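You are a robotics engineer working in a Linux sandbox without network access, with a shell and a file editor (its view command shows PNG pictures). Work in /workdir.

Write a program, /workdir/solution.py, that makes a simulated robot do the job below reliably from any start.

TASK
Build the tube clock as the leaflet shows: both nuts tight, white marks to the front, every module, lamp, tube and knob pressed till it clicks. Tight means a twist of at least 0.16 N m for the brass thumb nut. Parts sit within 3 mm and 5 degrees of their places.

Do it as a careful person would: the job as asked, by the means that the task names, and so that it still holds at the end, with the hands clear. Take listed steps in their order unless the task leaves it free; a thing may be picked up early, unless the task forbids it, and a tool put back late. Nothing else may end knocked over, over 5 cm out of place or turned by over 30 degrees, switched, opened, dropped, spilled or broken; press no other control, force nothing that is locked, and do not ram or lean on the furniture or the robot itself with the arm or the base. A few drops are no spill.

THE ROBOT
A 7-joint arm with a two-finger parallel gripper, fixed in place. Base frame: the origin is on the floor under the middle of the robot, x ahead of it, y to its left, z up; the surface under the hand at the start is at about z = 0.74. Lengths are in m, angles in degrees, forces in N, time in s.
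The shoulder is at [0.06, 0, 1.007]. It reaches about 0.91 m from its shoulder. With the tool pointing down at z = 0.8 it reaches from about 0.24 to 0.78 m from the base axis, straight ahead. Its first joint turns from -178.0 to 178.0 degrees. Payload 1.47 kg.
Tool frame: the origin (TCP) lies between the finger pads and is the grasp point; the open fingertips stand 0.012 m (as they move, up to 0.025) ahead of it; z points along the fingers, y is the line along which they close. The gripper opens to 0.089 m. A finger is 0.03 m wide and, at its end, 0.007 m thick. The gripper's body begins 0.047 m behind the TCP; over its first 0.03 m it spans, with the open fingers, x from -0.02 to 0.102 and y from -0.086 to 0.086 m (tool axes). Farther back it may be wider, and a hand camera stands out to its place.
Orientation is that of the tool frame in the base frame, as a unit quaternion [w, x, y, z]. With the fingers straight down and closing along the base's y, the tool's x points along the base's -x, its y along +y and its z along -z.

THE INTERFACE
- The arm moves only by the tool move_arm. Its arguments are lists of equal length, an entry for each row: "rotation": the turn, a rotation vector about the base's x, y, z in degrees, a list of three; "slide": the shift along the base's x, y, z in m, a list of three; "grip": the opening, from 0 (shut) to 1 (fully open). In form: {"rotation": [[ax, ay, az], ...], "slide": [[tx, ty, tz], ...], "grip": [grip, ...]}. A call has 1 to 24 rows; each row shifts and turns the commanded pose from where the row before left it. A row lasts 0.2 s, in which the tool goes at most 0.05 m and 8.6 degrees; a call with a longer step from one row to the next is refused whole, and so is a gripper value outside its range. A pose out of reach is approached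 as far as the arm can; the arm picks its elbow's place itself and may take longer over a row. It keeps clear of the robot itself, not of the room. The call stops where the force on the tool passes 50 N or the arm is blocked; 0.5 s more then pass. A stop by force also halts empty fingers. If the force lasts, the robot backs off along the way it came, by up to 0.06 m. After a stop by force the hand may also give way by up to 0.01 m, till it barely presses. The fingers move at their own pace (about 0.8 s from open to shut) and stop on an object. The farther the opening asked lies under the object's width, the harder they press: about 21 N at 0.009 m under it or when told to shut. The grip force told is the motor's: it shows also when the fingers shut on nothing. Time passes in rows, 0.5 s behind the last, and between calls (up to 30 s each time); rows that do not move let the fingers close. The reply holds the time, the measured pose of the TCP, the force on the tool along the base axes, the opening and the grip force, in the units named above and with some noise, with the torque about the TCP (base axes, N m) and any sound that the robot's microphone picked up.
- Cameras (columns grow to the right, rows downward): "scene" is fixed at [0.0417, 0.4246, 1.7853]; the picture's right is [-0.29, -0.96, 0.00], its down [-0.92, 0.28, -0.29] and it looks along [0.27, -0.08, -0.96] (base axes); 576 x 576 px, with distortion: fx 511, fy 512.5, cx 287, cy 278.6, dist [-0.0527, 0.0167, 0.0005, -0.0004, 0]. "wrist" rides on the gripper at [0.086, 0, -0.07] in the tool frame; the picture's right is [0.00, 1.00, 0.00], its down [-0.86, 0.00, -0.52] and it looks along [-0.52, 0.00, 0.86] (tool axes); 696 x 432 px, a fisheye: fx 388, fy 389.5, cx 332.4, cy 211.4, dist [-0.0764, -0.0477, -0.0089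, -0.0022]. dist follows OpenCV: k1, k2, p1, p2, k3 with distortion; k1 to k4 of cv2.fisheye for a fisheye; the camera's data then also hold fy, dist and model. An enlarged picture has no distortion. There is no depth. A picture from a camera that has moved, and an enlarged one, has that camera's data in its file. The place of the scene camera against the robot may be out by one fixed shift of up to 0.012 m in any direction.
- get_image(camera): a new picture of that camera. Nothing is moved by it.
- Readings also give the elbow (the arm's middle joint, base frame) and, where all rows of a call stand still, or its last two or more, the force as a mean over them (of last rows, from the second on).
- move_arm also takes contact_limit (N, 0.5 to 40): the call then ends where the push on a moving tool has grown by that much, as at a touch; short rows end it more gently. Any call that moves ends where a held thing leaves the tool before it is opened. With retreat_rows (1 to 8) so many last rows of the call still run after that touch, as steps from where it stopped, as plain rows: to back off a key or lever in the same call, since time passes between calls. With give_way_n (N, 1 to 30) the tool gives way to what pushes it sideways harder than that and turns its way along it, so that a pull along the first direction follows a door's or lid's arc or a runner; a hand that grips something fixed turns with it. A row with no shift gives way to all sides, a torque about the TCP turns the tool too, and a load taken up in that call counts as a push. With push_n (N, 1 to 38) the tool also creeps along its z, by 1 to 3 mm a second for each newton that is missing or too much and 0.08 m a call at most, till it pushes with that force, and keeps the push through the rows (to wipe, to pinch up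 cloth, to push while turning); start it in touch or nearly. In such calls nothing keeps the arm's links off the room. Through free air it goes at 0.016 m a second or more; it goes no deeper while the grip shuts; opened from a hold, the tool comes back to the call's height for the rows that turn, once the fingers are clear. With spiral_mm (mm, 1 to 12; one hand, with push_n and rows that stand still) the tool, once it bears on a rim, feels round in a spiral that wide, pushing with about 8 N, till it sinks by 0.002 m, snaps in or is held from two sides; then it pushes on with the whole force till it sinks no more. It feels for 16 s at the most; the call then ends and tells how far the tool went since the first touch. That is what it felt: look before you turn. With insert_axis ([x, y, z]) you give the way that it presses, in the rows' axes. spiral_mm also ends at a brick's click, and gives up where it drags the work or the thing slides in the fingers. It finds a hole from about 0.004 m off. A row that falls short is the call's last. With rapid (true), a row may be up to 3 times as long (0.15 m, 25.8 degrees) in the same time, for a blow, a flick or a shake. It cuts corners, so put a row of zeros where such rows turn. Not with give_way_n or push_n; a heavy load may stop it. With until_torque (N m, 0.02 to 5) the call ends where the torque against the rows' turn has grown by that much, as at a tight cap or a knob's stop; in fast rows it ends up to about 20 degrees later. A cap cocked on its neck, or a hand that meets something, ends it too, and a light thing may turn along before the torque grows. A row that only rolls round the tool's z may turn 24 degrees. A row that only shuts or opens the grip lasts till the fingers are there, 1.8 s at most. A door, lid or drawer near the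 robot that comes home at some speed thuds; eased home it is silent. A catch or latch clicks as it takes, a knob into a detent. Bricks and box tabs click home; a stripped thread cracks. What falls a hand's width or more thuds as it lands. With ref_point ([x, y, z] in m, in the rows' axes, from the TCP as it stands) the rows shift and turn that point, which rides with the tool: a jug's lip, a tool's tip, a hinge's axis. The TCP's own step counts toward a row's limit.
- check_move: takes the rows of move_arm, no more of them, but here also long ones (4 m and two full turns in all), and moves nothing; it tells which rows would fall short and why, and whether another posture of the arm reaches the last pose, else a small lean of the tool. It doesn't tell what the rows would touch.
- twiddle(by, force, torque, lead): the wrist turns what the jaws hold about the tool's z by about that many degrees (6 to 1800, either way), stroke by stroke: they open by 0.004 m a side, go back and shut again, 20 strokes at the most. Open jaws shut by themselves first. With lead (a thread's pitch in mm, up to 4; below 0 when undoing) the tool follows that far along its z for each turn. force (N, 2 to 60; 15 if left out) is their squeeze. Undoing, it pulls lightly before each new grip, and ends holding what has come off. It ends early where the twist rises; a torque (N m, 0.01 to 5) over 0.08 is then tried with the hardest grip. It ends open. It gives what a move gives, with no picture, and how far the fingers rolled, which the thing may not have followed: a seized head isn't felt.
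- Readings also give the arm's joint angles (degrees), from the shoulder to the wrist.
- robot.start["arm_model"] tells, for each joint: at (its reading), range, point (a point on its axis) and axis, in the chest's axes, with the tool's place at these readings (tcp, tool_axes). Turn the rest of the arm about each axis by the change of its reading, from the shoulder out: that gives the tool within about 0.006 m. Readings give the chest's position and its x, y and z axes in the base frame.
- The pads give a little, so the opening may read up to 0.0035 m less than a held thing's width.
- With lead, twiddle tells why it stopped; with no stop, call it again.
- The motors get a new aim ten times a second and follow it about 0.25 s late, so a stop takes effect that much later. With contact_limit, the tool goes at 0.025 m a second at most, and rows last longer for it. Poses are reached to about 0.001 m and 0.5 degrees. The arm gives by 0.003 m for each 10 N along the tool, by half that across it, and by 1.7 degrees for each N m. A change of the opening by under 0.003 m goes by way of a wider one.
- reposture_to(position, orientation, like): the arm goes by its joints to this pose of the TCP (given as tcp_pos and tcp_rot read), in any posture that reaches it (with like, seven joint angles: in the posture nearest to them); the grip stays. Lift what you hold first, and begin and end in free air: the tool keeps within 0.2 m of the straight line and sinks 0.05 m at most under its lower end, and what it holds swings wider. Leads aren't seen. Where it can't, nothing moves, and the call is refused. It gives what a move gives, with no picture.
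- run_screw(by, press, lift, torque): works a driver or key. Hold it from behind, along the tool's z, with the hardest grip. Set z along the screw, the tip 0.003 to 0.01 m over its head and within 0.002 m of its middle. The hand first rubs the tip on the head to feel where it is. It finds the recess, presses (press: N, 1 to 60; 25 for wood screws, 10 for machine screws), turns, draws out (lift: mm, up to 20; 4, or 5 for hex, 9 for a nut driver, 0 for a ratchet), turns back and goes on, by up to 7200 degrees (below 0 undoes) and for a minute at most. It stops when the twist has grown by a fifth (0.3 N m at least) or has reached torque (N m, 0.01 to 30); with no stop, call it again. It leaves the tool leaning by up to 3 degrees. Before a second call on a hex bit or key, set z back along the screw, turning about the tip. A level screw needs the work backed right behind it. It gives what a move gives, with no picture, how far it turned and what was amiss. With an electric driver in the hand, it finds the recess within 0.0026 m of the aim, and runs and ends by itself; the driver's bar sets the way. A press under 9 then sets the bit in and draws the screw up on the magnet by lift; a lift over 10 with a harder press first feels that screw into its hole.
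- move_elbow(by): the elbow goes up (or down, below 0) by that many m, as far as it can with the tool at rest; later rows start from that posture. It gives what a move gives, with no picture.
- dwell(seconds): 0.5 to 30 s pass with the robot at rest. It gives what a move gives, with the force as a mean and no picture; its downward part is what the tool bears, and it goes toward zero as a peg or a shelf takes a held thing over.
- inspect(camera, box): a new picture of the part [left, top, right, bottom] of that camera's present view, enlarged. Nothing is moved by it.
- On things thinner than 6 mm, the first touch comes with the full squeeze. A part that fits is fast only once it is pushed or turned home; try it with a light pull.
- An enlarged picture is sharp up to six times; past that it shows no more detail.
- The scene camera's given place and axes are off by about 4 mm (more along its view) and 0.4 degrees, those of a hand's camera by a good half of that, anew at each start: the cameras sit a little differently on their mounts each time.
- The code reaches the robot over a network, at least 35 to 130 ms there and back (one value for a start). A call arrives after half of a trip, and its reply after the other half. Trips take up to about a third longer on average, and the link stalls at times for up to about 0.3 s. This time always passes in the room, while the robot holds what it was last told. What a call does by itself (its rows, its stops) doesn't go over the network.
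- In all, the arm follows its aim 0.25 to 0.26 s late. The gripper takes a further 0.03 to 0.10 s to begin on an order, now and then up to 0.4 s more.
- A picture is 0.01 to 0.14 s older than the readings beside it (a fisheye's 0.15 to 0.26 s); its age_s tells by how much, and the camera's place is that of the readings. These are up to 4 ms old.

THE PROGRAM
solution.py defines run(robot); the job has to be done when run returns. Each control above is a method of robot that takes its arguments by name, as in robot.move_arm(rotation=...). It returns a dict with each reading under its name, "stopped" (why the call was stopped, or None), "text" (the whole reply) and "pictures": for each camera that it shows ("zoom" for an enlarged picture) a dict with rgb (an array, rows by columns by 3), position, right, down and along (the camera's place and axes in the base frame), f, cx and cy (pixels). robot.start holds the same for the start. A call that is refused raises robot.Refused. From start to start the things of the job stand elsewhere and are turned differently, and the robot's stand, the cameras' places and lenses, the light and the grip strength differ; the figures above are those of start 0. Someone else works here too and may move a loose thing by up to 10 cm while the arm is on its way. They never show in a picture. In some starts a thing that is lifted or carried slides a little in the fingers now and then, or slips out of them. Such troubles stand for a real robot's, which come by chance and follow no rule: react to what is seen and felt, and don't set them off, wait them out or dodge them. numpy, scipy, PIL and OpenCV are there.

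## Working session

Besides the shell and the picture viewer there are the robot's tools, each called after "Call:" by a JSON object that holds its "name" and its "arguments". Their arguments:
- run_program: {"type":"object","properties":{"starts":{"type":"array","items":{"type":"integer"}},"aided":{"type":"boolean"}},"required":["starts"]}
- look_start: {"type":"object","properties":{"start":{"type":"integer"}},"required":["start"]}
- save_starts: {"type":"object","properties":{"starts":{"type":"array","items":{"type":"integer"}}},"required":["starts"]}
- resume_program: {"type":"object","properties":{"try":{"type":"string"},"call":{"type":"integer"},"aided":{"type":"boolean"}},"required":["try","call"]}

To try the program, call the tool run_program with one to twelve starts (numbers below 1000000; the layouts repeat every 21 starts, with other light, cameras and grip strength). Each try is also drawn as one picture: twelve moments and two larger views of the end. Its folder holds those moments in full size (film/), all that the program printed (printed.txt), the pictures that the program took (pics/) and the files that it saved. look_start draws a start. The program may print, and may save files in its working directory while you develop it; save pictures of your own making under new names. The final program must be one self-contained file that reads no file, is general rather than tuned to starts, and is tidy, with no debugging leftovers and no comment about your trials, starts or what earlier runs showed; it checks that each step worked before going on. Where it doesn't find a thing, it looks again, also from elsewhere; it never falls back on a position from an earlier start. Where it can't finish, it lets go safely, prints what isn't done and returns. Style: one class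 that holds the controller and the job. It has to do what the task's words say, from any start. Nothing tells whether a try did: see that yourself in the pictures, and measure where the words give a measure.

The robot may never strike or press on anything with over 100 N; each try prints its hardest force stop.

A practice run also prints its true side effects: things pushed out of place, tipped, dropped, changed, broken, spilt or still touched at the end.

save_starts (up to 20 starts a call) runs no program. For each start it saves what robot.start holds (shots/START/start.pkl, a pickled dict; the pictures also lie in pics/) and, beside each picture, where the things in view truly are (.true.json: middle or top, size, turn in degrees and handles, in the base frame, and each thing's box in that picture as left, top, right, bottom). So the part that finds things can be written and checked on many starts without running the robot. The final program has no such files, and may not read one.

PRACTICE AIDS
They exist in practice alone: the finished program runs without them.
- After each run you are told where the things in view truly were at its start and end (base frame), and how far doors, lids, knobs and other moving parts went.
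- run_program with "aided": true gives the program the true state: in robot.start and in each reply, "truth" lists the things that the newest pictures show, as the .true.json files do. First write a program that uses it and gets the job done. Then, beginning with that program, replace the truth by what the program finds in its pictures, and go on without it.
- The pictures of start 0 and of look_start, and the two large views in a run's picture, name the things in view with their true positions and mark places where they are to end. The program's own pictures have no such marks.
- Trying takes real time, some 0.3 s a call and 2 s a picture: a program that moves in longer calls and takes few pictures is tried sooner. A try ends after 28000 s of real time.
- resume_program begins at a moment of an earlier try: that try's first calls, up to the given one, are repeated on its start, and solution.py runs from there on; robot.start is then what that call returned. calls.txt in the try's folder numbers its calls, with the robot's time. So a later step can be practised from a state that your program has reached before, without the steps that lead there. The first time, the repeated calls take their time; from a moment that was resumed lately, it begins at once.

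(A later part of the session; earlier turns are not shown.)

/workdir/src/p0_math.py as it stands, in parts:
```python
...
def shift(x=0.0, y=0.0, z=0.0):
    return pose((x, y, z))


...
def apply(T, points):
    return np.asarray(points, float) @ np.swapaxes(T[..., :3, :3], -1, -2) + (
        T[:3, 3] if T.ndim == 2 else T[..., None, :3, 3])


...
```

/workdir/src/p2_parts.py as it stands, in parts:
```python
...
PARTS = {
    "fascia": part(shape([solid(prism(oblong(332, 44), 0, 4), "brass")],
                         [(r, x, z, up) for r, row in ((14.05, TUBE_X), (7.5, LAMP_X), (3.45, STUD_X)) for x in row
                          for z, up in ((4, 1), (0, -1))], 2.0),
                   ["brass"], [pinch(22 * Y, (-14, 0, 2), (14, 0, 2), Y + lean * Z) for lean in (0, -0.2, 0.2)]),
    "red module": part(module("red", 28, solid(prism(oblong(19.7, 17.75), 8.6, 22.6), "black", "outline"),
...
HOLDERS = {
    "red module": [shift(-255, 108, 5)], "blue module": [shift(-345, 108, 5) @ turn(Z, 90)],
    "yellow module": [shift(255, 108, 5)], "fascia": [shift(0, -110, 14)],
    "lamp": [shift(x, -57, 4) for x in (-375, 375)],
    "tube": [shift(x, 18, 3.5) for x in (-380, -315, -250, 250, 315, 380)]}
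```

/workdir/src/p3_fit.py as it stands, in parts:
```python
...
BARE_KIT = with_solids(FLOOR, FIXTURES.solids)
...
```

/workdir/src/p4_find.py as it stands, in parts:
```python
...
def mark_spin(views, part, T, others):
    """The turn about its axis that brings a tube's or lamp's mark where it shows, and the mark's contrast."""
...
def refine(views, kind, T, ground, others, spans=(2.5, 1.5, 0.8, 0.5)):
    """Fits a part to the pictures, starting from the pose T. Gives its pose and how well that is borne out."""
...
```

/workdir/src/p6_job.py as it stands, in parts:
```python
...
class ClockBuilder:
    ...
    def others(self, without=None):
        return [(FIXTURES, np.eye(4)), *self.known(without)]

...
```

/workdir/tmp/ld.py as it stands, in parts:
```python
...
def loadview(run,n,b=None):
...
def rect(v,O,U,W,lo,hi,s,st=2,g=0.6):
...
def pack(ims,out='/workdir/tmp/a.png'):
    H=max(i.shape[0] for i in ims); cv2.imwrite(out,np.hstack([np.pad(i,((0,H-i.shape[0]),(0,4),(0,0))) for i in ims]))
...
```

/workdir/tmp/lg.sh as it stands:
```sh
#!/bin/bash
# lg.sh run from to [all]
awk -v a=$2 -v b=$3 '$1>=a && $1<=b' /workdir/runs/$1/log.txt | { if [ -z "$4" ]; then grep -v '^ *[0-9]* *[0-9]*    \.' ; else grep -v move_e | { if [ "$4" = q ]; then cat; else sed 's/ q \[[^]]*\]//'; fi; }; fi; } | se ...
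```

Call:
{"name": "resume_program", "arguments": {"try": "014_start0", "call": 214, "aided": true}}

```text
start 0: the program ran to its end; ended at 731 s after 49 calls; force stops 0; side effects: none; picture: runs/018_start0/film.png
truly, at the start (base frame, m): brass spacer middle [0.148, 0.54, 0.759], turned 58.0 degrees; brass spacer middle [0.292, 0.62, 0.759], turned -37.0 degrees; gold fascia middle [0.245, 0.344, 0.768], turned -45.0 degrees; brass thumb nut middle [0.424, 0.17, 0.76], turned -45.0 degrees; brass thumb nut middle [0.467, 0.127, 0.76], turned -45.0 degrees; digit tube middle [0.159, 0.612, 0.793], turned -45.0 degrees; digit tube middle [0.075, 0.61, 0.765], turned 135.0 degrees; digit tube middle [0.067, 0.704, 0.793], turned -95.0 degrees; digit tube middle [0.513, 0.258, 0.793], turned -25.0 degrees; digit tube middle [0.559, 0.212, 0.793], turned -115.0 degrees; digit tube middle [0.605, 0.166, 0.793], turned -45.0 degrees; colon lamp middle [0.018, 0.647, 0.787], turned -45.0 degrees; colon lamp middle [0.548, 0.117, 0.787], turned -45.0 degrees; red power module middle [0.219, 0.679, 0.768], turned -45.0 degrees; blue timer module middle [0.155, 0.742, 0.766], turned 45.0 degrees; yellow receiver module middle [0.581, 0.293, 0.762], turned 163.0 degrees
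truly, at the end (base frame, m): gold fascia middle [0.322, 0.422, 0.792], turned -45.0 degrees; brass thumb nut middle [0.216, 0.529, 0.802], turned -111.0 degrees; brass thumb nut middle [0.467, 0.127, 0.76], turned -45.0 degrees; digit tube middle [0.159, 0.612, 0.793], turned -45.0 degrees; digit tube middle [0.113, 0.659, 0.793], turned -74.0 degrees; digit tube middle [0.067, 0.704, 0.793], turned -95.0 degrees; digit tube middle [0.513, 0.258, 0.793], turned -25.0 degrees; digit tube middle [0.559, 0.212, 0.793], turned -115.0 degrees; digit tube middle [0.605, 0.166, 0.793], turned -45.0 degrees; colon lamp middle [0.018, 0.647, 0.787], turned -45.0 degrees; colon lamp middle [0.548, 0.117, 0.787], turned -45.0 degrees; red power module middle [0.315, 0.516, 0.79], turned -45.0 degrees; blue timer module middle [0.365, 0.465, 0.787], turned -45.0 degrees; yellow receiver module middle [0.417, 0.413, 0.788], turned -45.0 degrees; cream setting knob middle [0.629, 0.269, 0.761], turned -45.0 degrees; cream setting knob middle [0.65, 0.22, 0.761], turned 105.0 degrees
Not done: nut, lamp, tube, knob.
```

```bash
cd /workdir; pkill -f 'while true' ; tmp/lg.sh 017_start12 0 999 all | grep "TR \|move_a 1 .* w [12][0-9]\.\|SEEN" | cut -c1-120; tmp/lg.sh 018_start0 224 999 q | grep -v "look\|EXAM" | cut -c1-220
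```

```text
 54 106 SEEN red module [-255.5 107.9 16.4] tilt 0 yaw -0 sup 0.70 mark 0.00 views 1
 57 112 . move_a 1 [-255.8 108.6 41.3] lean 0 F [-0.4 -0.2 -0.3] Mz 0.01 w 20.0 
 59 114 TR [0.29, 0.608, 0.771] -45.0 1 [0.759, 0.782]
 65 124 . move_a 1 [-255.7 108.8 50.5] lean 0 F [ 1.8 -0.1 2.8] Mz 0.00 w 20.4 
 67 125 TR [0.29, 0.609, 0.768] -45.0 0 [0.757, 0.78]
 73 135 SEEN blue module [-345.2 107.6 13.8] tilt 0 yaw 90 sup 0.88 mark 0.00 views 1
 76 144 . move_a 1 [-345.8 107.9 39.8] lean 0 F [-0.4 0.1 0. ] Mz 0.00 w 22.7 
 78 145 TR [0.226, 0.672, 0.77] 45.0 1 [0.761, 0.779]
 84 154 . move_a 1 [-345.8 108. 41.7] lean 0 F [-1.3 0.3 2.9] Mz -0.01 w 22.6 
 86 156 TR [0.226, 0.671, 0.767] 45.0 2 [0.757, 0.776]
 92 165 . move_a 1 [-345. 107.3 41.3] lean 0 F [0.6 1.3 2. ] Mz -0.02 w 22.8 
 94 167 TR [0.225, 0.672, 0.768] 45.0 1 [0.759, 0.777]
 99 175 SEEN yellow module [255. 108.2 15.6] tilt 0 yaw 0 sup 0.81 mark 0.00 views 1
 102 183 . move_a 1 [254.9 108.5 39.5] lean 0 F [-0.3 -0.4 0. ] Mz 0.00 w 15.9 
 104 184 TR [0.652, 0.248, 0.771] -45.0 0 [0.76, 0.781]
 225 511 . move_a 24 [-133.2 -5.4 98.9] lean 0 F [ 0.1 0.1 -0.6] Mz 0.03 w 23.8 q [ 91 22 -20 110 10 50 -130] part [-133.1 -5.1 69.8]
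 226 513 . move_a 4 [-150.7 0.6 87.4] lean 0 F [0.4 0.4 0.2] Mz 0.01 w 23.8 q [ 90 25 -18 107 9 49 -136] part [-150.5 1.1 58.3]
 227 513 HOLD nut [-150.5 1.1 66.3] tilt 0 yaw -21 sup [48.4 65.1 57.6] [-0.2 -0.3 0.2] [-4.3 3.2 -2.5] => nut [-150.4 1.3 66.6] tilt 0 yaw -21
 228 514 . move_a 1 [-151.7 -1.4 83. ] lean 0 F [-1.2 0.8 -0.2] Mz 0.02 w 23.8 q [ 90 25 -18 107 10 49 -136] part [-151.4 -0.7 54.2]
 229 515 . move_a 4 {cl3} [-152.8 -0.3 76.5] lean 0 F [2.3 1.8 0. ] Mz 0.00 w 22.9 q [ 89 26 -17 107 10 48 -136] TOUCH4 part [-152.4 0.4 47.7]
 230 518 . move_a 11 {'push_n': 3} [-152.7 -0.3 75.9] lean 1 F [ 2.9 -0.5 2.4] Mz 0.01 w 22.9 q [114 35 -47 106 30 53 70] part [-152.9 -0.5 47. ]
 231 518 TR [0.216, 0.53, 0.807] -90.0 0 [0.799, 0.815]
 232 519 . move_a 1 [-153.6 -0.6 74.5] lean 1 F [-0.4 -0.9 0. ] Mz 0.04 w 34.5 q [114 35 -46 106 30 53 70] 
 233 522 . move_a 10 [-153.6 -1. 74.2] lean 1 F [-0.4 -0.5 0.3] Mz -0.02 w 34.5 q [ 82 26 -9 107 4 48 -132] 
 234 522 TR [0.216, 0.53, 0.807] -89.0 0 [0.799, 0.815]
 235 523 . move_a 1 [-153.1 -1.5 74.3] lean 1 F [ 2. -0.8 0.4] Mz -0.01 w 23.8 q [ 82 26 -9 107 4 48 -132] 
 236 526 . move_a 10 {'until_torque': 0.15} [-151.3 -0.6 73.4] lean 1 F [ 4. -0.2 0.3] Mz 0.04 w 23.8 q [115 35 -48 106 32 53 70] 
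 237 526 TR [0.215, 0.529, 0.806] 53.0 0 [0.798, 0.814]
 238 527 . move_a 1 [-151.5 -0.6 73.5] lean 1 F [ 0.3 0.6 -0.1] Mz 0.03 w 34.3 q [115 35 -48 106 31 53 70] 
 239 530 . move_a 10 [-155. -1.1 73.7] lean 1 F [ 0.3 0.6 -0.2] Mz 0.00 w 34.3 q [ 81 26 -8 108 3 47 -132] 
 240 530 TR [0.215, 0.529, 0.806] 53.0 0 [0.798, 0.814]
 241 531 . move_a 1 [-152.9 -1.6 73.7] lean 1 F [ 3. -1.6 0.4] Mz -0.03 w 24.0 q [ 81 25 -8 108 3 47 -132] 
 242 534 . move_a 10 {'until_torque': 0.15} [-152.9 -1.1 72.2] lean 1 F [ 4.1 -3.8 1.1] Mz 0.00 w 24.0 q [115 35 -47 106 30 53 71] 
 243 534 TR [0.215, 0.53, 0.806] -167.0 0 [0.798, 0.814]
 244 535 . move_a 1 [-153. -1.1 72.3] lean 1 F [-0. 0.1 0.2] Mz 0.00 w 33.9 q [115 35 -47 106 30 53 71] 
 245 538 . move_a 10 [-153.5 -1.4 72.5] lean 1 F [1.6 0.7 0. ] Mz 0.01 w 33.4 q [ 81 26 -8 108 3 47 -132] 
 246 538 TR [0.215, 0.53, 0.806] -167.0 0 [0.798, 0.814]
 247 539 . move_a 1 [-153. -1.5 73.1] lean 1 F [ 2.3 -0.6 0.1] Mz 0.08 w 23.6 q [ 81 26 -8 108 3 47 -131] 
 248 542 . move_a 10 {'until_torque': 0.15} [-153.1 -1.3 71.9] lean 1 F [ 2.8 -3.1 2.1] Mz 0.02 w 23.2 q [115 35 -47 106 30 53 70] 
 249 542 TR [0.215, 0.53, 0.805] -29.0 0 [0.797, 0.813]
 250 568 . twiddl 0 {'by': 300, 'force': 20, 'torque': 0.25, 'lead': 1.0} [-152.7 -0.8 70.7] lean 1 F [ 0.1 -0.6 0. ] Mz -0.03 w 35.0 q [ 77 26 -3 108 0 47 30] {'fingers rolled': '300.0', 'strokes': '3'} 
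 250 568 0.53, 0.8239] | tcp_rot: [0.009, 0.928, 0.373, 0.008] | wrist_force: [-0.4, -0.5, 0.0] | mean force: [-0.19, 0.07, 0.15] | ft_torque: [0.0, -0.01, -0.03] | width: 0.035 | grip_force: 0.1 | joint angles: [76.7, 2
 251 568 TR [0.215, 0.53, 0.804] 30.0 0 [0.796, 0.812]
 252 587 . twiddl 0 {'by': 300, 'force': 20, 'torque': 0.25, 'lead': 1.0} [-152.9 -1.3 69.9] lean 2 F [-0.5 -1.1 -0.4] Mz -0.02 w 35.0 q [ 89 27 -16 107 8 48 145] {'fingers rolled': '300.0', 'strokes': '3'} 
 252 587 
 253 587 TR [0.215, 0.53, 0.803] 89.0 0 [0.795, 0.811]
 254 613 . twiddl 0 {'by': 300, 'force': 20, 'torque': 0.25, 'lead': 1.0} [-152.9 -1.4 69.1] lean 1 F [0.5 0.4 0.5] Mz 0.02 w 35.0 q [ 81 26 -8 107 4 48 88] {'fingers rolled': '300.0', 'strokes': '3'} 
 254 613 
 255 613 TR [0.215, 0.529, 0.803] 149.0 0 [0.795, 0.811]
 256 639 . twiddl 0 {'by': 300, 'force': 20, 'torque': 0.25, 'lead': 1.0} [-152.7 -1.6 68.1] lean 2 F [-1.1 -0.2 0.5] Mz 0.00 w 36.1 q [ 77 26 -3 108 -1 46 31] {'fingers rolled': '300.0', 'strokes': '4'} 
 256 639 
 257 639 TR [0.215, 0.529, 0.802] -107.0 0 [0.794, 0.81]
 258 690 . twiddl 0 {'by': 300, 'force': 20, 'torque': 0.25, 'lead': 1.0} [-152.7 -0.9 66.6] lean 2 F [ 0.1 -0.1 -0.5] Mz -0.02 w 36.7 q [106 31 -35 107 21 48 175] {'fingers rolled': '300.0', 'strokes': '7'} 
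 258 690 
 259 690 TR [0.215, 0.529, 0.802] -110.0 0 [0.794, 0.81]
 260 728 . twiddl 0 {'by': 300, 'force': 20, 'torque': 0.25, 'lead': 1.0} [-152. -1.2 66.8] lean 1 F [0.4 0.6 0. ] Mz -0.01 w 35.5 q [ 69 26 5 107 -5 47 73] {'fingers rolled': '300.0', 'strokes': '4'} 
 260 728 
 261 728 TR [0.216, 0.529, 0.802] -111.0 0 [0.794, 0.81]
 262 729 . move_a 2 [-151.5 -2. 106.2] lean 1 F [ 0.2 0.4 -0.4] Mz 0.02 w 35.5 q [ 69 22 6 106 -4 52 72] 
 263 730 . move_a 3 [-151.9 1.5 179.4] lean 1 F [ 0. -0.3 -0.1] Mz -0.01 w 35.5 q [ 68 18 6 100 -4 63 71] 
```

```bash
cd /workdir && ls -l --time-style=+%T runs/017_start12/{log.txt,film.png} runs/018_start0/{log.txt,film.png} runs/014_start*/log.txt; grep -v "^ \|^$\|MiB" tmp/top.log | paste - - | cut -c1-60 | head -40 | awk 'NR%3==0'; grep -h "RESULT\|ATTEMPT" runs/014_start0/log.txt | tail -2
```

```text
-rw-r--r-- 1 agent agent  122448 22:04:14 runs/014_start0/log.txt
-rw-r--r-- 1 agent agent   56529 21:20:09 runs/014_start12/log.txt
-rw-r--r-- 1 agent agent   20709 21:01:47 runs/014_start4/log.txt
-rw-r--r-- 1 agent agent   28879 21:04:08 runs/014_start9/log.txt
-rw-r--r-- 1 agent agent 1295062 00:00:00 runs/017_start12/film.png
-rw-r--r-- 1 agent agent    8243 22:31:41 runs/017_start12/log.txt
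-rw-r--r-- 1 agent agent 1132080 00:00:00 runs/018_start0/film.png
-rw-r--r-- 1 agent agent    8464 22:40:14 runs/018_start0/log.txt
22:22:19	%Cpu(s):  0.3 us,  0.2 sy,  0.0 ni, 99.1 id,  0.0 w
22:25:20	%Cpu(s):  0.3 us,  0.2 sy,  0.0 ni, 99.5 id,  0.0 w
22:28:21	%Cpu(s):  0.3 us,  0.4 sy,  0.0 ni, 98.8 id,  0.0 w
22:31:21	%Cpu(s):  6.3 us,  0.5 sy,  0.0 ni, 93.2 id,  0.0 w
22:34:22	%Cpu(s):  0.9 us,  0.4 sy,  0.0 ni, 97.9 id,  0.0 w
22:37:23	%Cpu(s):  0.3 us,  0.4 sy,  0.0 ni, 98.4 id,  0.0 w
22:40:24	%Cpu(s):  0.3 us,  0.6 sy,  0.0 ni, 98.6 id,  0.0 w
22:43:24	%Cpu(s):  0.3 us,  0.2 sy,  0.0 ni, 99.5 id,  0.0 w
22:46:25	%Cpu(s):  0.3 us,  0.3 sy,  0.0 ni, 99.4 id,  0.0 w
22:49:26	%Cpu(s):  0.2 us,  0.3 sy,  0.0 ni, 99.3 id,  0.0 w
22:52:27	%Cpu(s):  0.3 us,  0.3 sy,  0.0 ni, 98.8 id,  0.0 w
22:55:27	%Cpu(s):  0.2 us,  0.3 sy,  0.0 ni, 99.5 id,  0.0 w
22:58:28	%Cpu(s):  0.3 us,  0.1 sy,  0.0 ni, 99.1 id,  0.0 w
 894  3004 ATTEMPT nut [152.   0.  42.] real 4115
 902  3030 RESULT False
```

```bash
cd /workdir && cat > tmp/ed.py <<'EOF'
def sub(f,a,b):
    s=open('/workdir/src/'+f).read(); assert s.count(a)==1,(f,a,s.count(a)); open('/workdir/src/'+f,'w').write(s.replace(a,b))
def span(f,a,b,new):
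    s=open('/workdir/src/'+f).read(); assert s.count(a)==1,(f,a,s.count(a)); i=s.index(a); j=s.index(b,i+1) if b else len(s)
    open('/workdir/src/'+f,'w').write(s[:i]+new+s[j:])
EOF
cd tmp && cat > q.py <<'EOF'
from ld import *
V=[loadview('014_start12',n) for n in (204,208)]
v=V[0]; T=shift(-380,18,3.5)
for u in V: u.others=u.others[:1]
print(mark_spin(V,PARTS['tube'],T,V[0].others))
R=[loadview('017_start12',n) for n in (54,)]+[loadview('014_start12',n) for n in (54,)]+[loadview('014_start4',n) for n in (76,)]
ims=[]
for v in R[:3:2]:
    T=refine([v],'red module',HOLDERS['red module'][0],BARE_KIT,v.others).T
    ims.append(rect(v,apply(T,(0,0,10.4)),T[:3,0],T[:3,1],(-26,-18),(26,18),12))
v=loadview('014_start12',73); T=refine([v],'blue module',HOLDERS['blue module'][0],BARE_KIT,v.others).T
ims.append(rect(v,apply(T,(0,0,10.6)),T[:3,0],T[:3,1],(-26,-18),(26,18),12))
pack(ims)
EOF
grep -h "look.* 74 TRUE" ../runs/014_start12/log.txt | head -4 | cut -c1-90; python q.py
```

```text
  54   135   look [-255.1  107.8   16.4] 74 TRUE red power module [-255.1  107.6   16.2] t
  57   145   look [-255.9  107.4   16.4] 74 TRUE red power module [-255.1  107.6   16.2] t
  70   163   look [-72.7  60.   37.4] 74 TRUE red power module [-72.6  59.7  38.2] tilt 4
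  73   171   look [-345.   107.6   13.8] 74 TRUE blue timer module [-345.6  107.5   14.2] 
(np.float64(82.0), np.float64(0.0))
```

```bash
cd /workdir; ls; wc -l src/*; cat mk.sh; cat src/p0_math.py src/p1_shape.py src/p2_parts.py
```

```text
mk.sh
pics
runs
shots
solution.py
src
src_bak1
src_bak2
start0
tmp
   73 src/dev_arm.py
   31 src/dev_exp.py
   79 src/dev_tail.py
   87 src/p0_math.py
   99 src/p1_shape.py
  135 src/p2_parts.py
   45 src/p2b_hand.py
  143 src/p3_fit.py
  301 src/p4_find.py
   86 src/p4b_kit.py
  170 src/p5_plan.py
  500 src/p6_job.py
 1749 total
#!/bin/bash
cd /workdir/src; cat p0_math.py p1_shape.py p2_parts.py p2b_hand.py p3_fit.py p4_find.py p4b_kit.py p5_plan.py p6_job.py $1 > ../solution.py; cd ..; python -c "import solution" && wc -l solution.py
import functools
import itertools
from types import SimpleNamespace as Record

import cv2
import numpy as np
from scipy.spatial import ConvexHull
from scipy.spatial.transform import Rotation

# ---------------------------------------------------------------------------
# Frames. Lengths are in mm and angles in degrees; a pose is a 4 x 4 matrix.
# ---------------------------------------------------------------------------
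X, Y, Z = np.eye(3)


def length(v):
    return np.sqrt(np.einsum("...i,...i", v, v))


def unit(v):
    return np.asarray(v, float) / (length(v)[..., None] + 1e-12)


def wrap(angle):
    return (angle + 180.0) % 360.0 - 180.0


def heading(v):
    return np.degrees(np.arctan2(v[..., 1], v[..., 0]))


def angle_between(a, b):
    return np.degrees(np.arccos(np.clip(np.sum(unit(a) * unit(b), axis=-1), -1, 1)))


def pose(at=(0, 0, 0), axes=np.eye(3)):
    T = np.tile(np.eye(4), (*np.broadcast_shapes(np.shape(at)[:-1], np.shape(axes)[:-2]), 1, 1))
    T[..., :3, 3], T[..., :3, :3] = at, axes
    return T


def shift(x=0.0, y=0.0, z=0.0):
    return pose((x, y, z))


def turn(axis, angle=1.0):
    """The turn about an axis; several axes or several angles give several turns."""
    vector = np.asarray(axis, float) * np.asarray(angle, float)[..., None]
    return pose(axes=Rotation.from_rotvec(vector, degrees=True).as_matrix())


def turn_of(T):
    return Rotation.from_matrix(T[..., :3, :3]).as_rotvec(degrees=True)


def swing(a, b):
    """The shortest turn that takes direction a to direction b."""
    return turn(unit(np.cross(a, b) + 1e-7 * X), angle_between(a, b))


def nudge(step):
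    """A pose from three shifts and a rotation vector."""
    step = np.asarray(step, float)
    return pose(step[..., :3]) @ turn(step[..., 3:])


def inv(T):
    return np.linalg.inv(T)


def apply(T, points):
    return np.asarray(points, float) @ np.swapaxes(T[..., :3, :3], -1, -2) + (
        T[:3, 3] if T.ndim == 2 else T[..., None, :3, 3])


def moved(T, by):
    return pose(by) @ T


def tilt_of(T):
    return angle_between(T[..., :3, 2], Z)


# The tool pointing down, with its camera on the +x side.
DOWN = turn(X, 180)
# The hand camera's nominal place on the tool (x right, y down, z along).
MOUNT = pose((85.5, 0, -70.4), np.array([[0, 1, 0], [-0.856, 0, -0.517], [-0.517, 0, 0.856]]).T)


# ---------------------------------------------------------------------------
# Shapes: convex solids, with the rims of holes drawn on their faces.
# ---------------------------------------------------------------------------
def circle(r, x=0.0, y=0.0, sides=36):
    a = (np.arange(sides) + 0.5) * 2 * np.pi / sides
    return np.c_[x + r * np.cos(a), y + r * np.sin(a)]


def oblong(span, width, x=0.0, y=0.0, taper=0.0):
    a, b = span / 2, width / 2
    return np.array([[-a, -b], [a, -b], [a - taper, b], [taper - a, b]]) + (x, y)


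def level(outline, z):
    return np.c_[outline, np.full(len(outline), float(z))]


def prism(outline, low, high):
    return np.vstack([level(outline, low), level(outline, high)])


def lathe(*profile):
    return np.vstack([level(circle(r), z) for r, z in profile])


def dots(a, b, step):
    n = max(1, int(round(length(b - a) / step)))
    return a + np.outer((np.arange(n) + 0.5) / n, b - a)


def solid(corners, colour="black", edges="all"):
    """A convex body. The edges that show are 'all', those of the 'top', its 'outline' or 'none'."""
    hull, middle = ConvexHull(corners), (corners.min(0) + corners.max(0)) / 2
    return Record(corners=corners, hull=hull, colour=colour, edges=edges, middle=middle,
                  radius=length(corners - middle).max(), planes=np.unique(hull.equations.round(5), axis=0))


def inside(body, points, margin=0.0):
    return (points @ body.planes[:, :3].T + body.planes[:, 3]).max(1) < margin


def shape(solids, holes=(), step=1.0):
    """Samples the edges and the skin of solids. A hole is (radius, x, the height of a rim, +1 if it faces up)."""
    edges, skin = [], []
    for index, body in enumerate(solids):
        hull, normals = body.hull, body.hull.equations[:, :3]
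        for i, k in itertools.product(range(len(normals)), range(3 * (body.edges != "none"))):
            j = hull.neighbors[i, k]
            flat = normals[i] @ normals[j]
            if j > i and flat < 0.9998 and (body.edges != "top" or max(normals[i, 2], normals[j, 2]) > 0.99):
                a, b = hull.points[np.delete(hull.simplices[i], k)]
                sharp = flat < 0.85 and body.edges != "outline"
                edges += [[*p, *unit(b - a), *normals[i], *normals[j], sharp] for p in dots(a, b, step)]
        a, b, c = hull.points[hull.simplices].transpose(1, 0, 2)
        area = length(np.cross(b - a, c - a)) / 2
        count = np.arange(int(area.sum() / (1.6 * step) ** 2) + 1) + 0.5
        face = np.searchsorted(np.cumsum(area), count / len(count) * area.sum())
        u, v = np.sqrt(count * 0.7549 % 1)[:, None], (count * 0.5698 % 1)[:, None]
        points = (1 - u) * a[face] + u * (1 - v) * b[face] + u * v * c[face]
        skin.append(np.c_[points, normals[face], np.full(len(face), index)])
    skin = np.vstack(skin)
    for index, body in enumerate(solids):
        if body.colour != "glass":
            skin = skin[(skin[:, 6] == index) | ~inside(body, skin[:, :3] + 0.1 * skin[:, 3:6])]
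    for r, x, z, up in holes:
        rim = level(circle(r, x), z)
        for a, b in zip(rim, np.roll(rim, -1, axis=0)):
            edges += [[*p, *unit(b - a), *up * Z, *up * Z, True] for p in dots(a, b, step)]
        skin = skin[length(skin[:, :2] - (x, 0)) > r]
    return Record(solids=solids, edges=np.array(edges).reshape(-1, 13), skin=skin,
                  corners=np.vstack([body.corners for body in solids]))


def hidden(solids, eye, points):
    """Which points the opaque solids hide from the eye."""
    covered = np.zeros(len(points), bool)
    reach, ray = length(eye - points)[:, None], unit(eye - points)
    offsets, radii = np.array([body.middle for body in solids]) - eye, np.array([body.radius for body in solids])
    close = (offsets @ ray.T) ** 2 > (np.sum(offsets ** 2, axis=1) - radii ** 2)[:, None]
    for k in np.flatnonzero(close.any(1)):
        planes, near = solids[k].planes, np.flatnonzero(close[k] & ~covered)
        if len(near) and solids[k].colour != "glass":
            rate = planes[:, :3] @ ray[near].T + 1e-9
            cross = -(planes[:, :3] @ points[near].T + planes[:, 3:] + 0.05) / rate
            enter = np.where(rate < 0, cross, 0).max(0, initial=0.3)
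            covered[near] = enter < np.where(rate > 0, cross, reach[near].T).min(0)
    return covered


def contour(form, eye):
    """The edge samples of a shape that show from the eye, and their directions."""
    e = form.edges
    ray = eye - e[:, :3]
    first, second = np.sum(ray * e[:, 6:9], 1) > 0, np.sum(ray * e[:, 9:12], 1) > 0
    e = e[(first != second) | (first & (e[:, 12] > 0))]
    e = e[~hidden(form.solids, eye, e[:, :3])]
    return e[:, :3], e[:, 3:6]


# ---------------------------------------------------------------------------
# The kit. Its frame has the origin on the mat under the middle of the socket
# row, x to the clock's right and y to its back. A part's frame has the origin
# at its foot and -y to its front.
# ---------------------------------------------------------------------------
def keyed(r, flat):
    """The outline of a tube's plug or socket: round at the back, flat at the front."""
    a, x = np.radians(np.arange(0, 181, 36)), r - flat * np.tan(np.radians(18))
    return np.vstack([r * np.c_[np.cos(a), np.sin(a)], [[-x, -flat], [x, -flat]]])


def bulb(r, low, shoulder, top):
    return lathe((r, low), *[(r * np.cos(a), shoulder + (top - shoulder) * np.sin(a))
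                             for a in np.radians([0, 20, 40, 60, 80])])


def mark(r, width, low, high):
    return solid(prism(oblong(width, 0.6, y=0.3 - r), low, high), "white")


def module(colour, plug, *solids):
    return shape([solid(prism(oblong(44, 28), 7, 8.6), colour),
                  solid(prism(oblong(plug, 6, taper=1.8), 0, 7), "black", "none"), *solids])


def rod(r, start, end, z):
    return apply(shift(z=z) @ turn(Y, 90), lathe((r, start), (r, end)))


def rests_of(form, middle):
    """The ways in which a shape can lie on a plane: poses with its middle over the origin."""
    hull, rests = ConvexHull(form.corners), []
    for corners, plane in zip(hull.points[hull.simplices], hull.equations):
        shares = np.linalg.solve((corners - middle).T, plane[:3])
        T = shift(z=-plane[:3] @ middle - plane[3]) @ swing(plane[:3], -Z) @ pose(-middle)
        if shares.min() > -1e-3 * shares.max() and all(angle_between(T[2, :3], R[2, :3]) > 5 for R in rests):
            rests.append(T)
    return np.array(rests)


def pinch(across, start, end, closing=None):
    """A hold along a line from start to end, whose two sides lie 'across' away from it."""
    closing = unit(across if closing is None else closing)
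    return Record(across=across, ends=np.array([start, end], float), closing=closing, width=2 * across @ closing)


def part(form, colours, grips, is_round=False, keyed=False, clicks=False):
    """colours are those to look for; grips are the pinches that hold it."""
    middle = (form.corners.min(0) + form.corners.max(0)) / 2 * Z
    weight = form.skin[:, 2].mean() * Z
    probes = [form.skin[form.skin[:, 6] == index] for index in range(len(form.solids))]
    probes = [p[np.linspace(0, len(p) - 1, 10 + 170 * len(p) // len(form.skin)).astype(int)] for p in probes]
    return Record(**vars(form), colours=colours, grips=grips, is_round=is_round, keyed=keyed, clicks=clicks, middle=middle,
                  size=np.ptp(form.corners, axis=0), rests=rests_of(form, weight), probes=np.vstack(probes),
                  rims=form.edges[(np.arange(300) * 0.618034 % 1 * len(form.edges)).astype(int)])


TUBE_X, LAMP_X, STUD_X, SHAFT_X = (-114, -78, -18, 18, 78, 114), (-48, 48), (-152, 152), (-138, 138)
CARD_GRIPS = [pinch(14 * Y, (-22, 0, 7.8), (22, 0, 7.8)), pinch(22 * X, (0, -14, 7.8), (0, 14, 7.8))]
PARTS = {
    "fascia": part(shape([solid(prism(oblong(332, 44), 0, 4), "brass")],
                         [(r, x, z, up) for r, row in ((14.05, TUBE_X), (7.5, LAMP_X), (3.45, STUD_X)) for x in row
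                          for z, up in ((4, 1), (0, -1))], 2.0),
                   ["brass"], [pinch(22 * Y, (-14, 0, 2), (14, 0, 2), Y + lean * Z) for lean in (0, -0.2, 0.2)]),
    "red module": part(module("red", 28, solid(prism(oblong(19.7, 17.75), 8.6, 22.6), "black", "outline"),
                              solid(prism(oblong(11.7, 18), 8.6, 22.8), "yellow", "top"),
                              solid(prism(circle(3.7, -16, 4.4), 8.6, 19.7), "blue", "outline")),
                       ["red"], CARD_GRIPS, keyed=True, clicks=True),
    "blue module": part(module("blue", 21, solid(lathe((11.35, 8.6), (11.35, 16.6)), "black", "outline"),
                               solid(lathe((10, 16.6), (10, 17.6)), "steel", "top"),
                               solid(prism(oblong(6.5, 9.9, 16.2), 8.6, 10.6), "black", "outline")),
                        ["blue"], CARD_GRIPS, keyed=True, clicks=True),
    "yellow module": part(module("yellow", 17, solid(prism(oblong(24, 16), 8.6, 18.4), "white", "outline"),
                                 solid(rod(4.5, -21, 21, 16)), solid(rod(5.2, 12, 19, 16), "orange", "outline")),
                          ["yellow"], CARD_GRIPS, keyed=True, clicks=True),
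    "tube": part(shape([solid(lathe((13, 8.3), (13, 21.7))), solid(bulb(12.65, 21.7, 63.3, 75), "glass", "outline"),
                        solid(prism(keyed(7, 4.1), 0, 8.3), "black", "none"), mark(13.15, 4.3, 10.8, 19.5),
                        *[solid(lathe((10.5, z - 0.5), (10.5, z)), "mica", "top") for z in (25.5, 61)]]),
                 ["black", "glass"], [pinch(12.7 * Y, 22 * Z, 62 * Z), pinch(37.5 * Z, (-3, 0, 37.5), (3, 0, 37.5))],
                 is_round=True, keyed=True, clicks=True),
    "lamp": part(shape([solid(lathe((6.35, 8), (6.35, 21.5))), solid(bulb(6.15, 21.5, 56, 62), "glass", "outline"),
                        solid(lathe((2.8, 0), (2.8, 8)), "black", "none"), mark(6.45, 3.4, 10, 19.3),
                        *[solid(lathe((2.5, z - 1.65), (2.5, z + 1.65)), "orange", "outline") for z in (35.5, 50.6)]]),
                 ["orange"], [pinch(6.15 * Y, 22 * Z, 55 * Z)], is_round=True, keyed=True, clicks=True),
    "nut": part(shape([solid(lathe((12, 6.5), (12, 16)), "brass"), solid(lathe((7, 0), (7, 6.5)), "brass")],
                      [(3, 0, 16, 1), (3, 0, 0, -1)]),
                ["brass"], [pinch(12 * Y, 6.5 * Z, 16 * Z)], is_round=True),
    "knob": part(shape([solid(lathe((11.2, 0), (11.2, 15.5), (10, 17.3)), "cream")], [(7.5, 0, 17.3, 1), (3.2, 0, 0, -1)]),
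                 ["cream"], [pinch(11.1 * Y, 0 * Z, 15.5 * Z)], is_round=True, clicks=True),
    "spacer": part(shape([solid(lathe((6.8, 0), (6.8, 14)), "brass")], [(3.9, 0, 14, 1), (3.9, 0, 0, -1)]),
                   ["brass"], [pinch(6.8 * Y, 0 * Z, 14 * Z)], is_round=True),
}
REVERSIBLE = ("spacer", "fascia")
BOARD = shape([solid(prism(keyed(11.6, 8.5) + (x, 0), 24, 36), "white", "top") for x in TUBE_X]
              + [solid(prism(oblong(11.5, 9.7, x), 24, 36), "white", "top") for x in LAMP_X]
              + [solid(prism(oblong(span, 13, x, 60, 3.9), 24, 32.9), colour, "top")
                 for span, x, colour in ((39.2, -72.7, "red"), (31.8, 0, "blue"), (27.7, 72.9, "yellow"))], step=1.5)
MAT = oblong(860, 340, y=8)
TABLE = -12.0
MAT_SLAB = solid(prism(MAT, TABLE, 0), "mat", "none")


def fixture(outline, top, colour, low=0.0):
    return solid(prism(outline, low, top), colour, "none")


FIXTURES = shape([
    MAT_SLAB,
    fixture(oblong(346, 127, y=28), 22, "walnut"), fixture(oblong(336, 115, y=28), 24, "pcb", 22), *BOARD.solids,
    *[fixture(oblong(30, 10, 163 * side, y), 8, "wood") for side in (-1, 1) for y in (-39.5, 95.5)],
    *[fixture(oblong(10, 34, 177.5 * side, y), 8, "wood") for side in (-1, 1) for y in (-27, 83)],
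    *[fixture(circle(3, x, sides=12), 47.5, "steel", 24) for x in STUD_X],
    *[fixture(circle(3, x, 60, 12), 45, "steel", 24) for x in SHAFT_X],
    *[fixture(oblong(12.5, 12.5, x, 60), 31, "steel", 24) for x in SHAFT_X],
    *[fixture(oblong(156, 24, x, 18), 12, "black") for x in (-315, 315)],
    *[fixture(oblong(17, 17, x, -57), 12, "black") for x in (-375, 375)],
    fixture(oblong(42, 17, -255, 108), 12, "black"), fixture(oblong(17, 35, -345, 108), 12, "black"),
    fixture(oblong(31, 17, 255, 108), 12, "black"),
    *[fixture(oblong(8, 56, x, -110), 14, "wood") for x in (-135, 135)],
    *[fixture(circle(2.2, x, -107, 8), 8, "wood") for x in (-310, -250, 250, 310)]], step=2.5)

# Where the parts belong on the clock, in the leaflet's order.
SEATS = {
    "red module": [shift(-72.7, 60, 26)], "blue module": [shift(0, 60, 26)], "yellow module": [shift(72.9, 60, 26)],
    "spacer": [shift(x, 0, 24) for x in STUD_X], "fascia": [shift(0, 0, 38)], "nut": [shift(x, 0, 42) for x in STUD_X],
    "lamp": [shift(x, 0, 28) for x in LAMP_X], "tube": [shift(x, 0, 27.5) for x in TUBE_X],
    "knob": [shift(x, 60, 36) for x in SHAFT_X]}
# The holes, slots and rests on the mat in which a part stands upright.
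HOLDERS = {
    "red module": [shift(-255, 108, 5)], "blue module": [shift(-345, 108, 5) @ turn(Z, 90)],
    "yellow module": [shift(255, 108, 5)], "fascia": [shift(0, -110, 14)],
    "lamp": [shift(x, -57, 4) for x in (-375, 375)],
    "tube": [shift(x, 18, 3.5) for x in (-380, -315, -250, 250, 315, 380)]}
```

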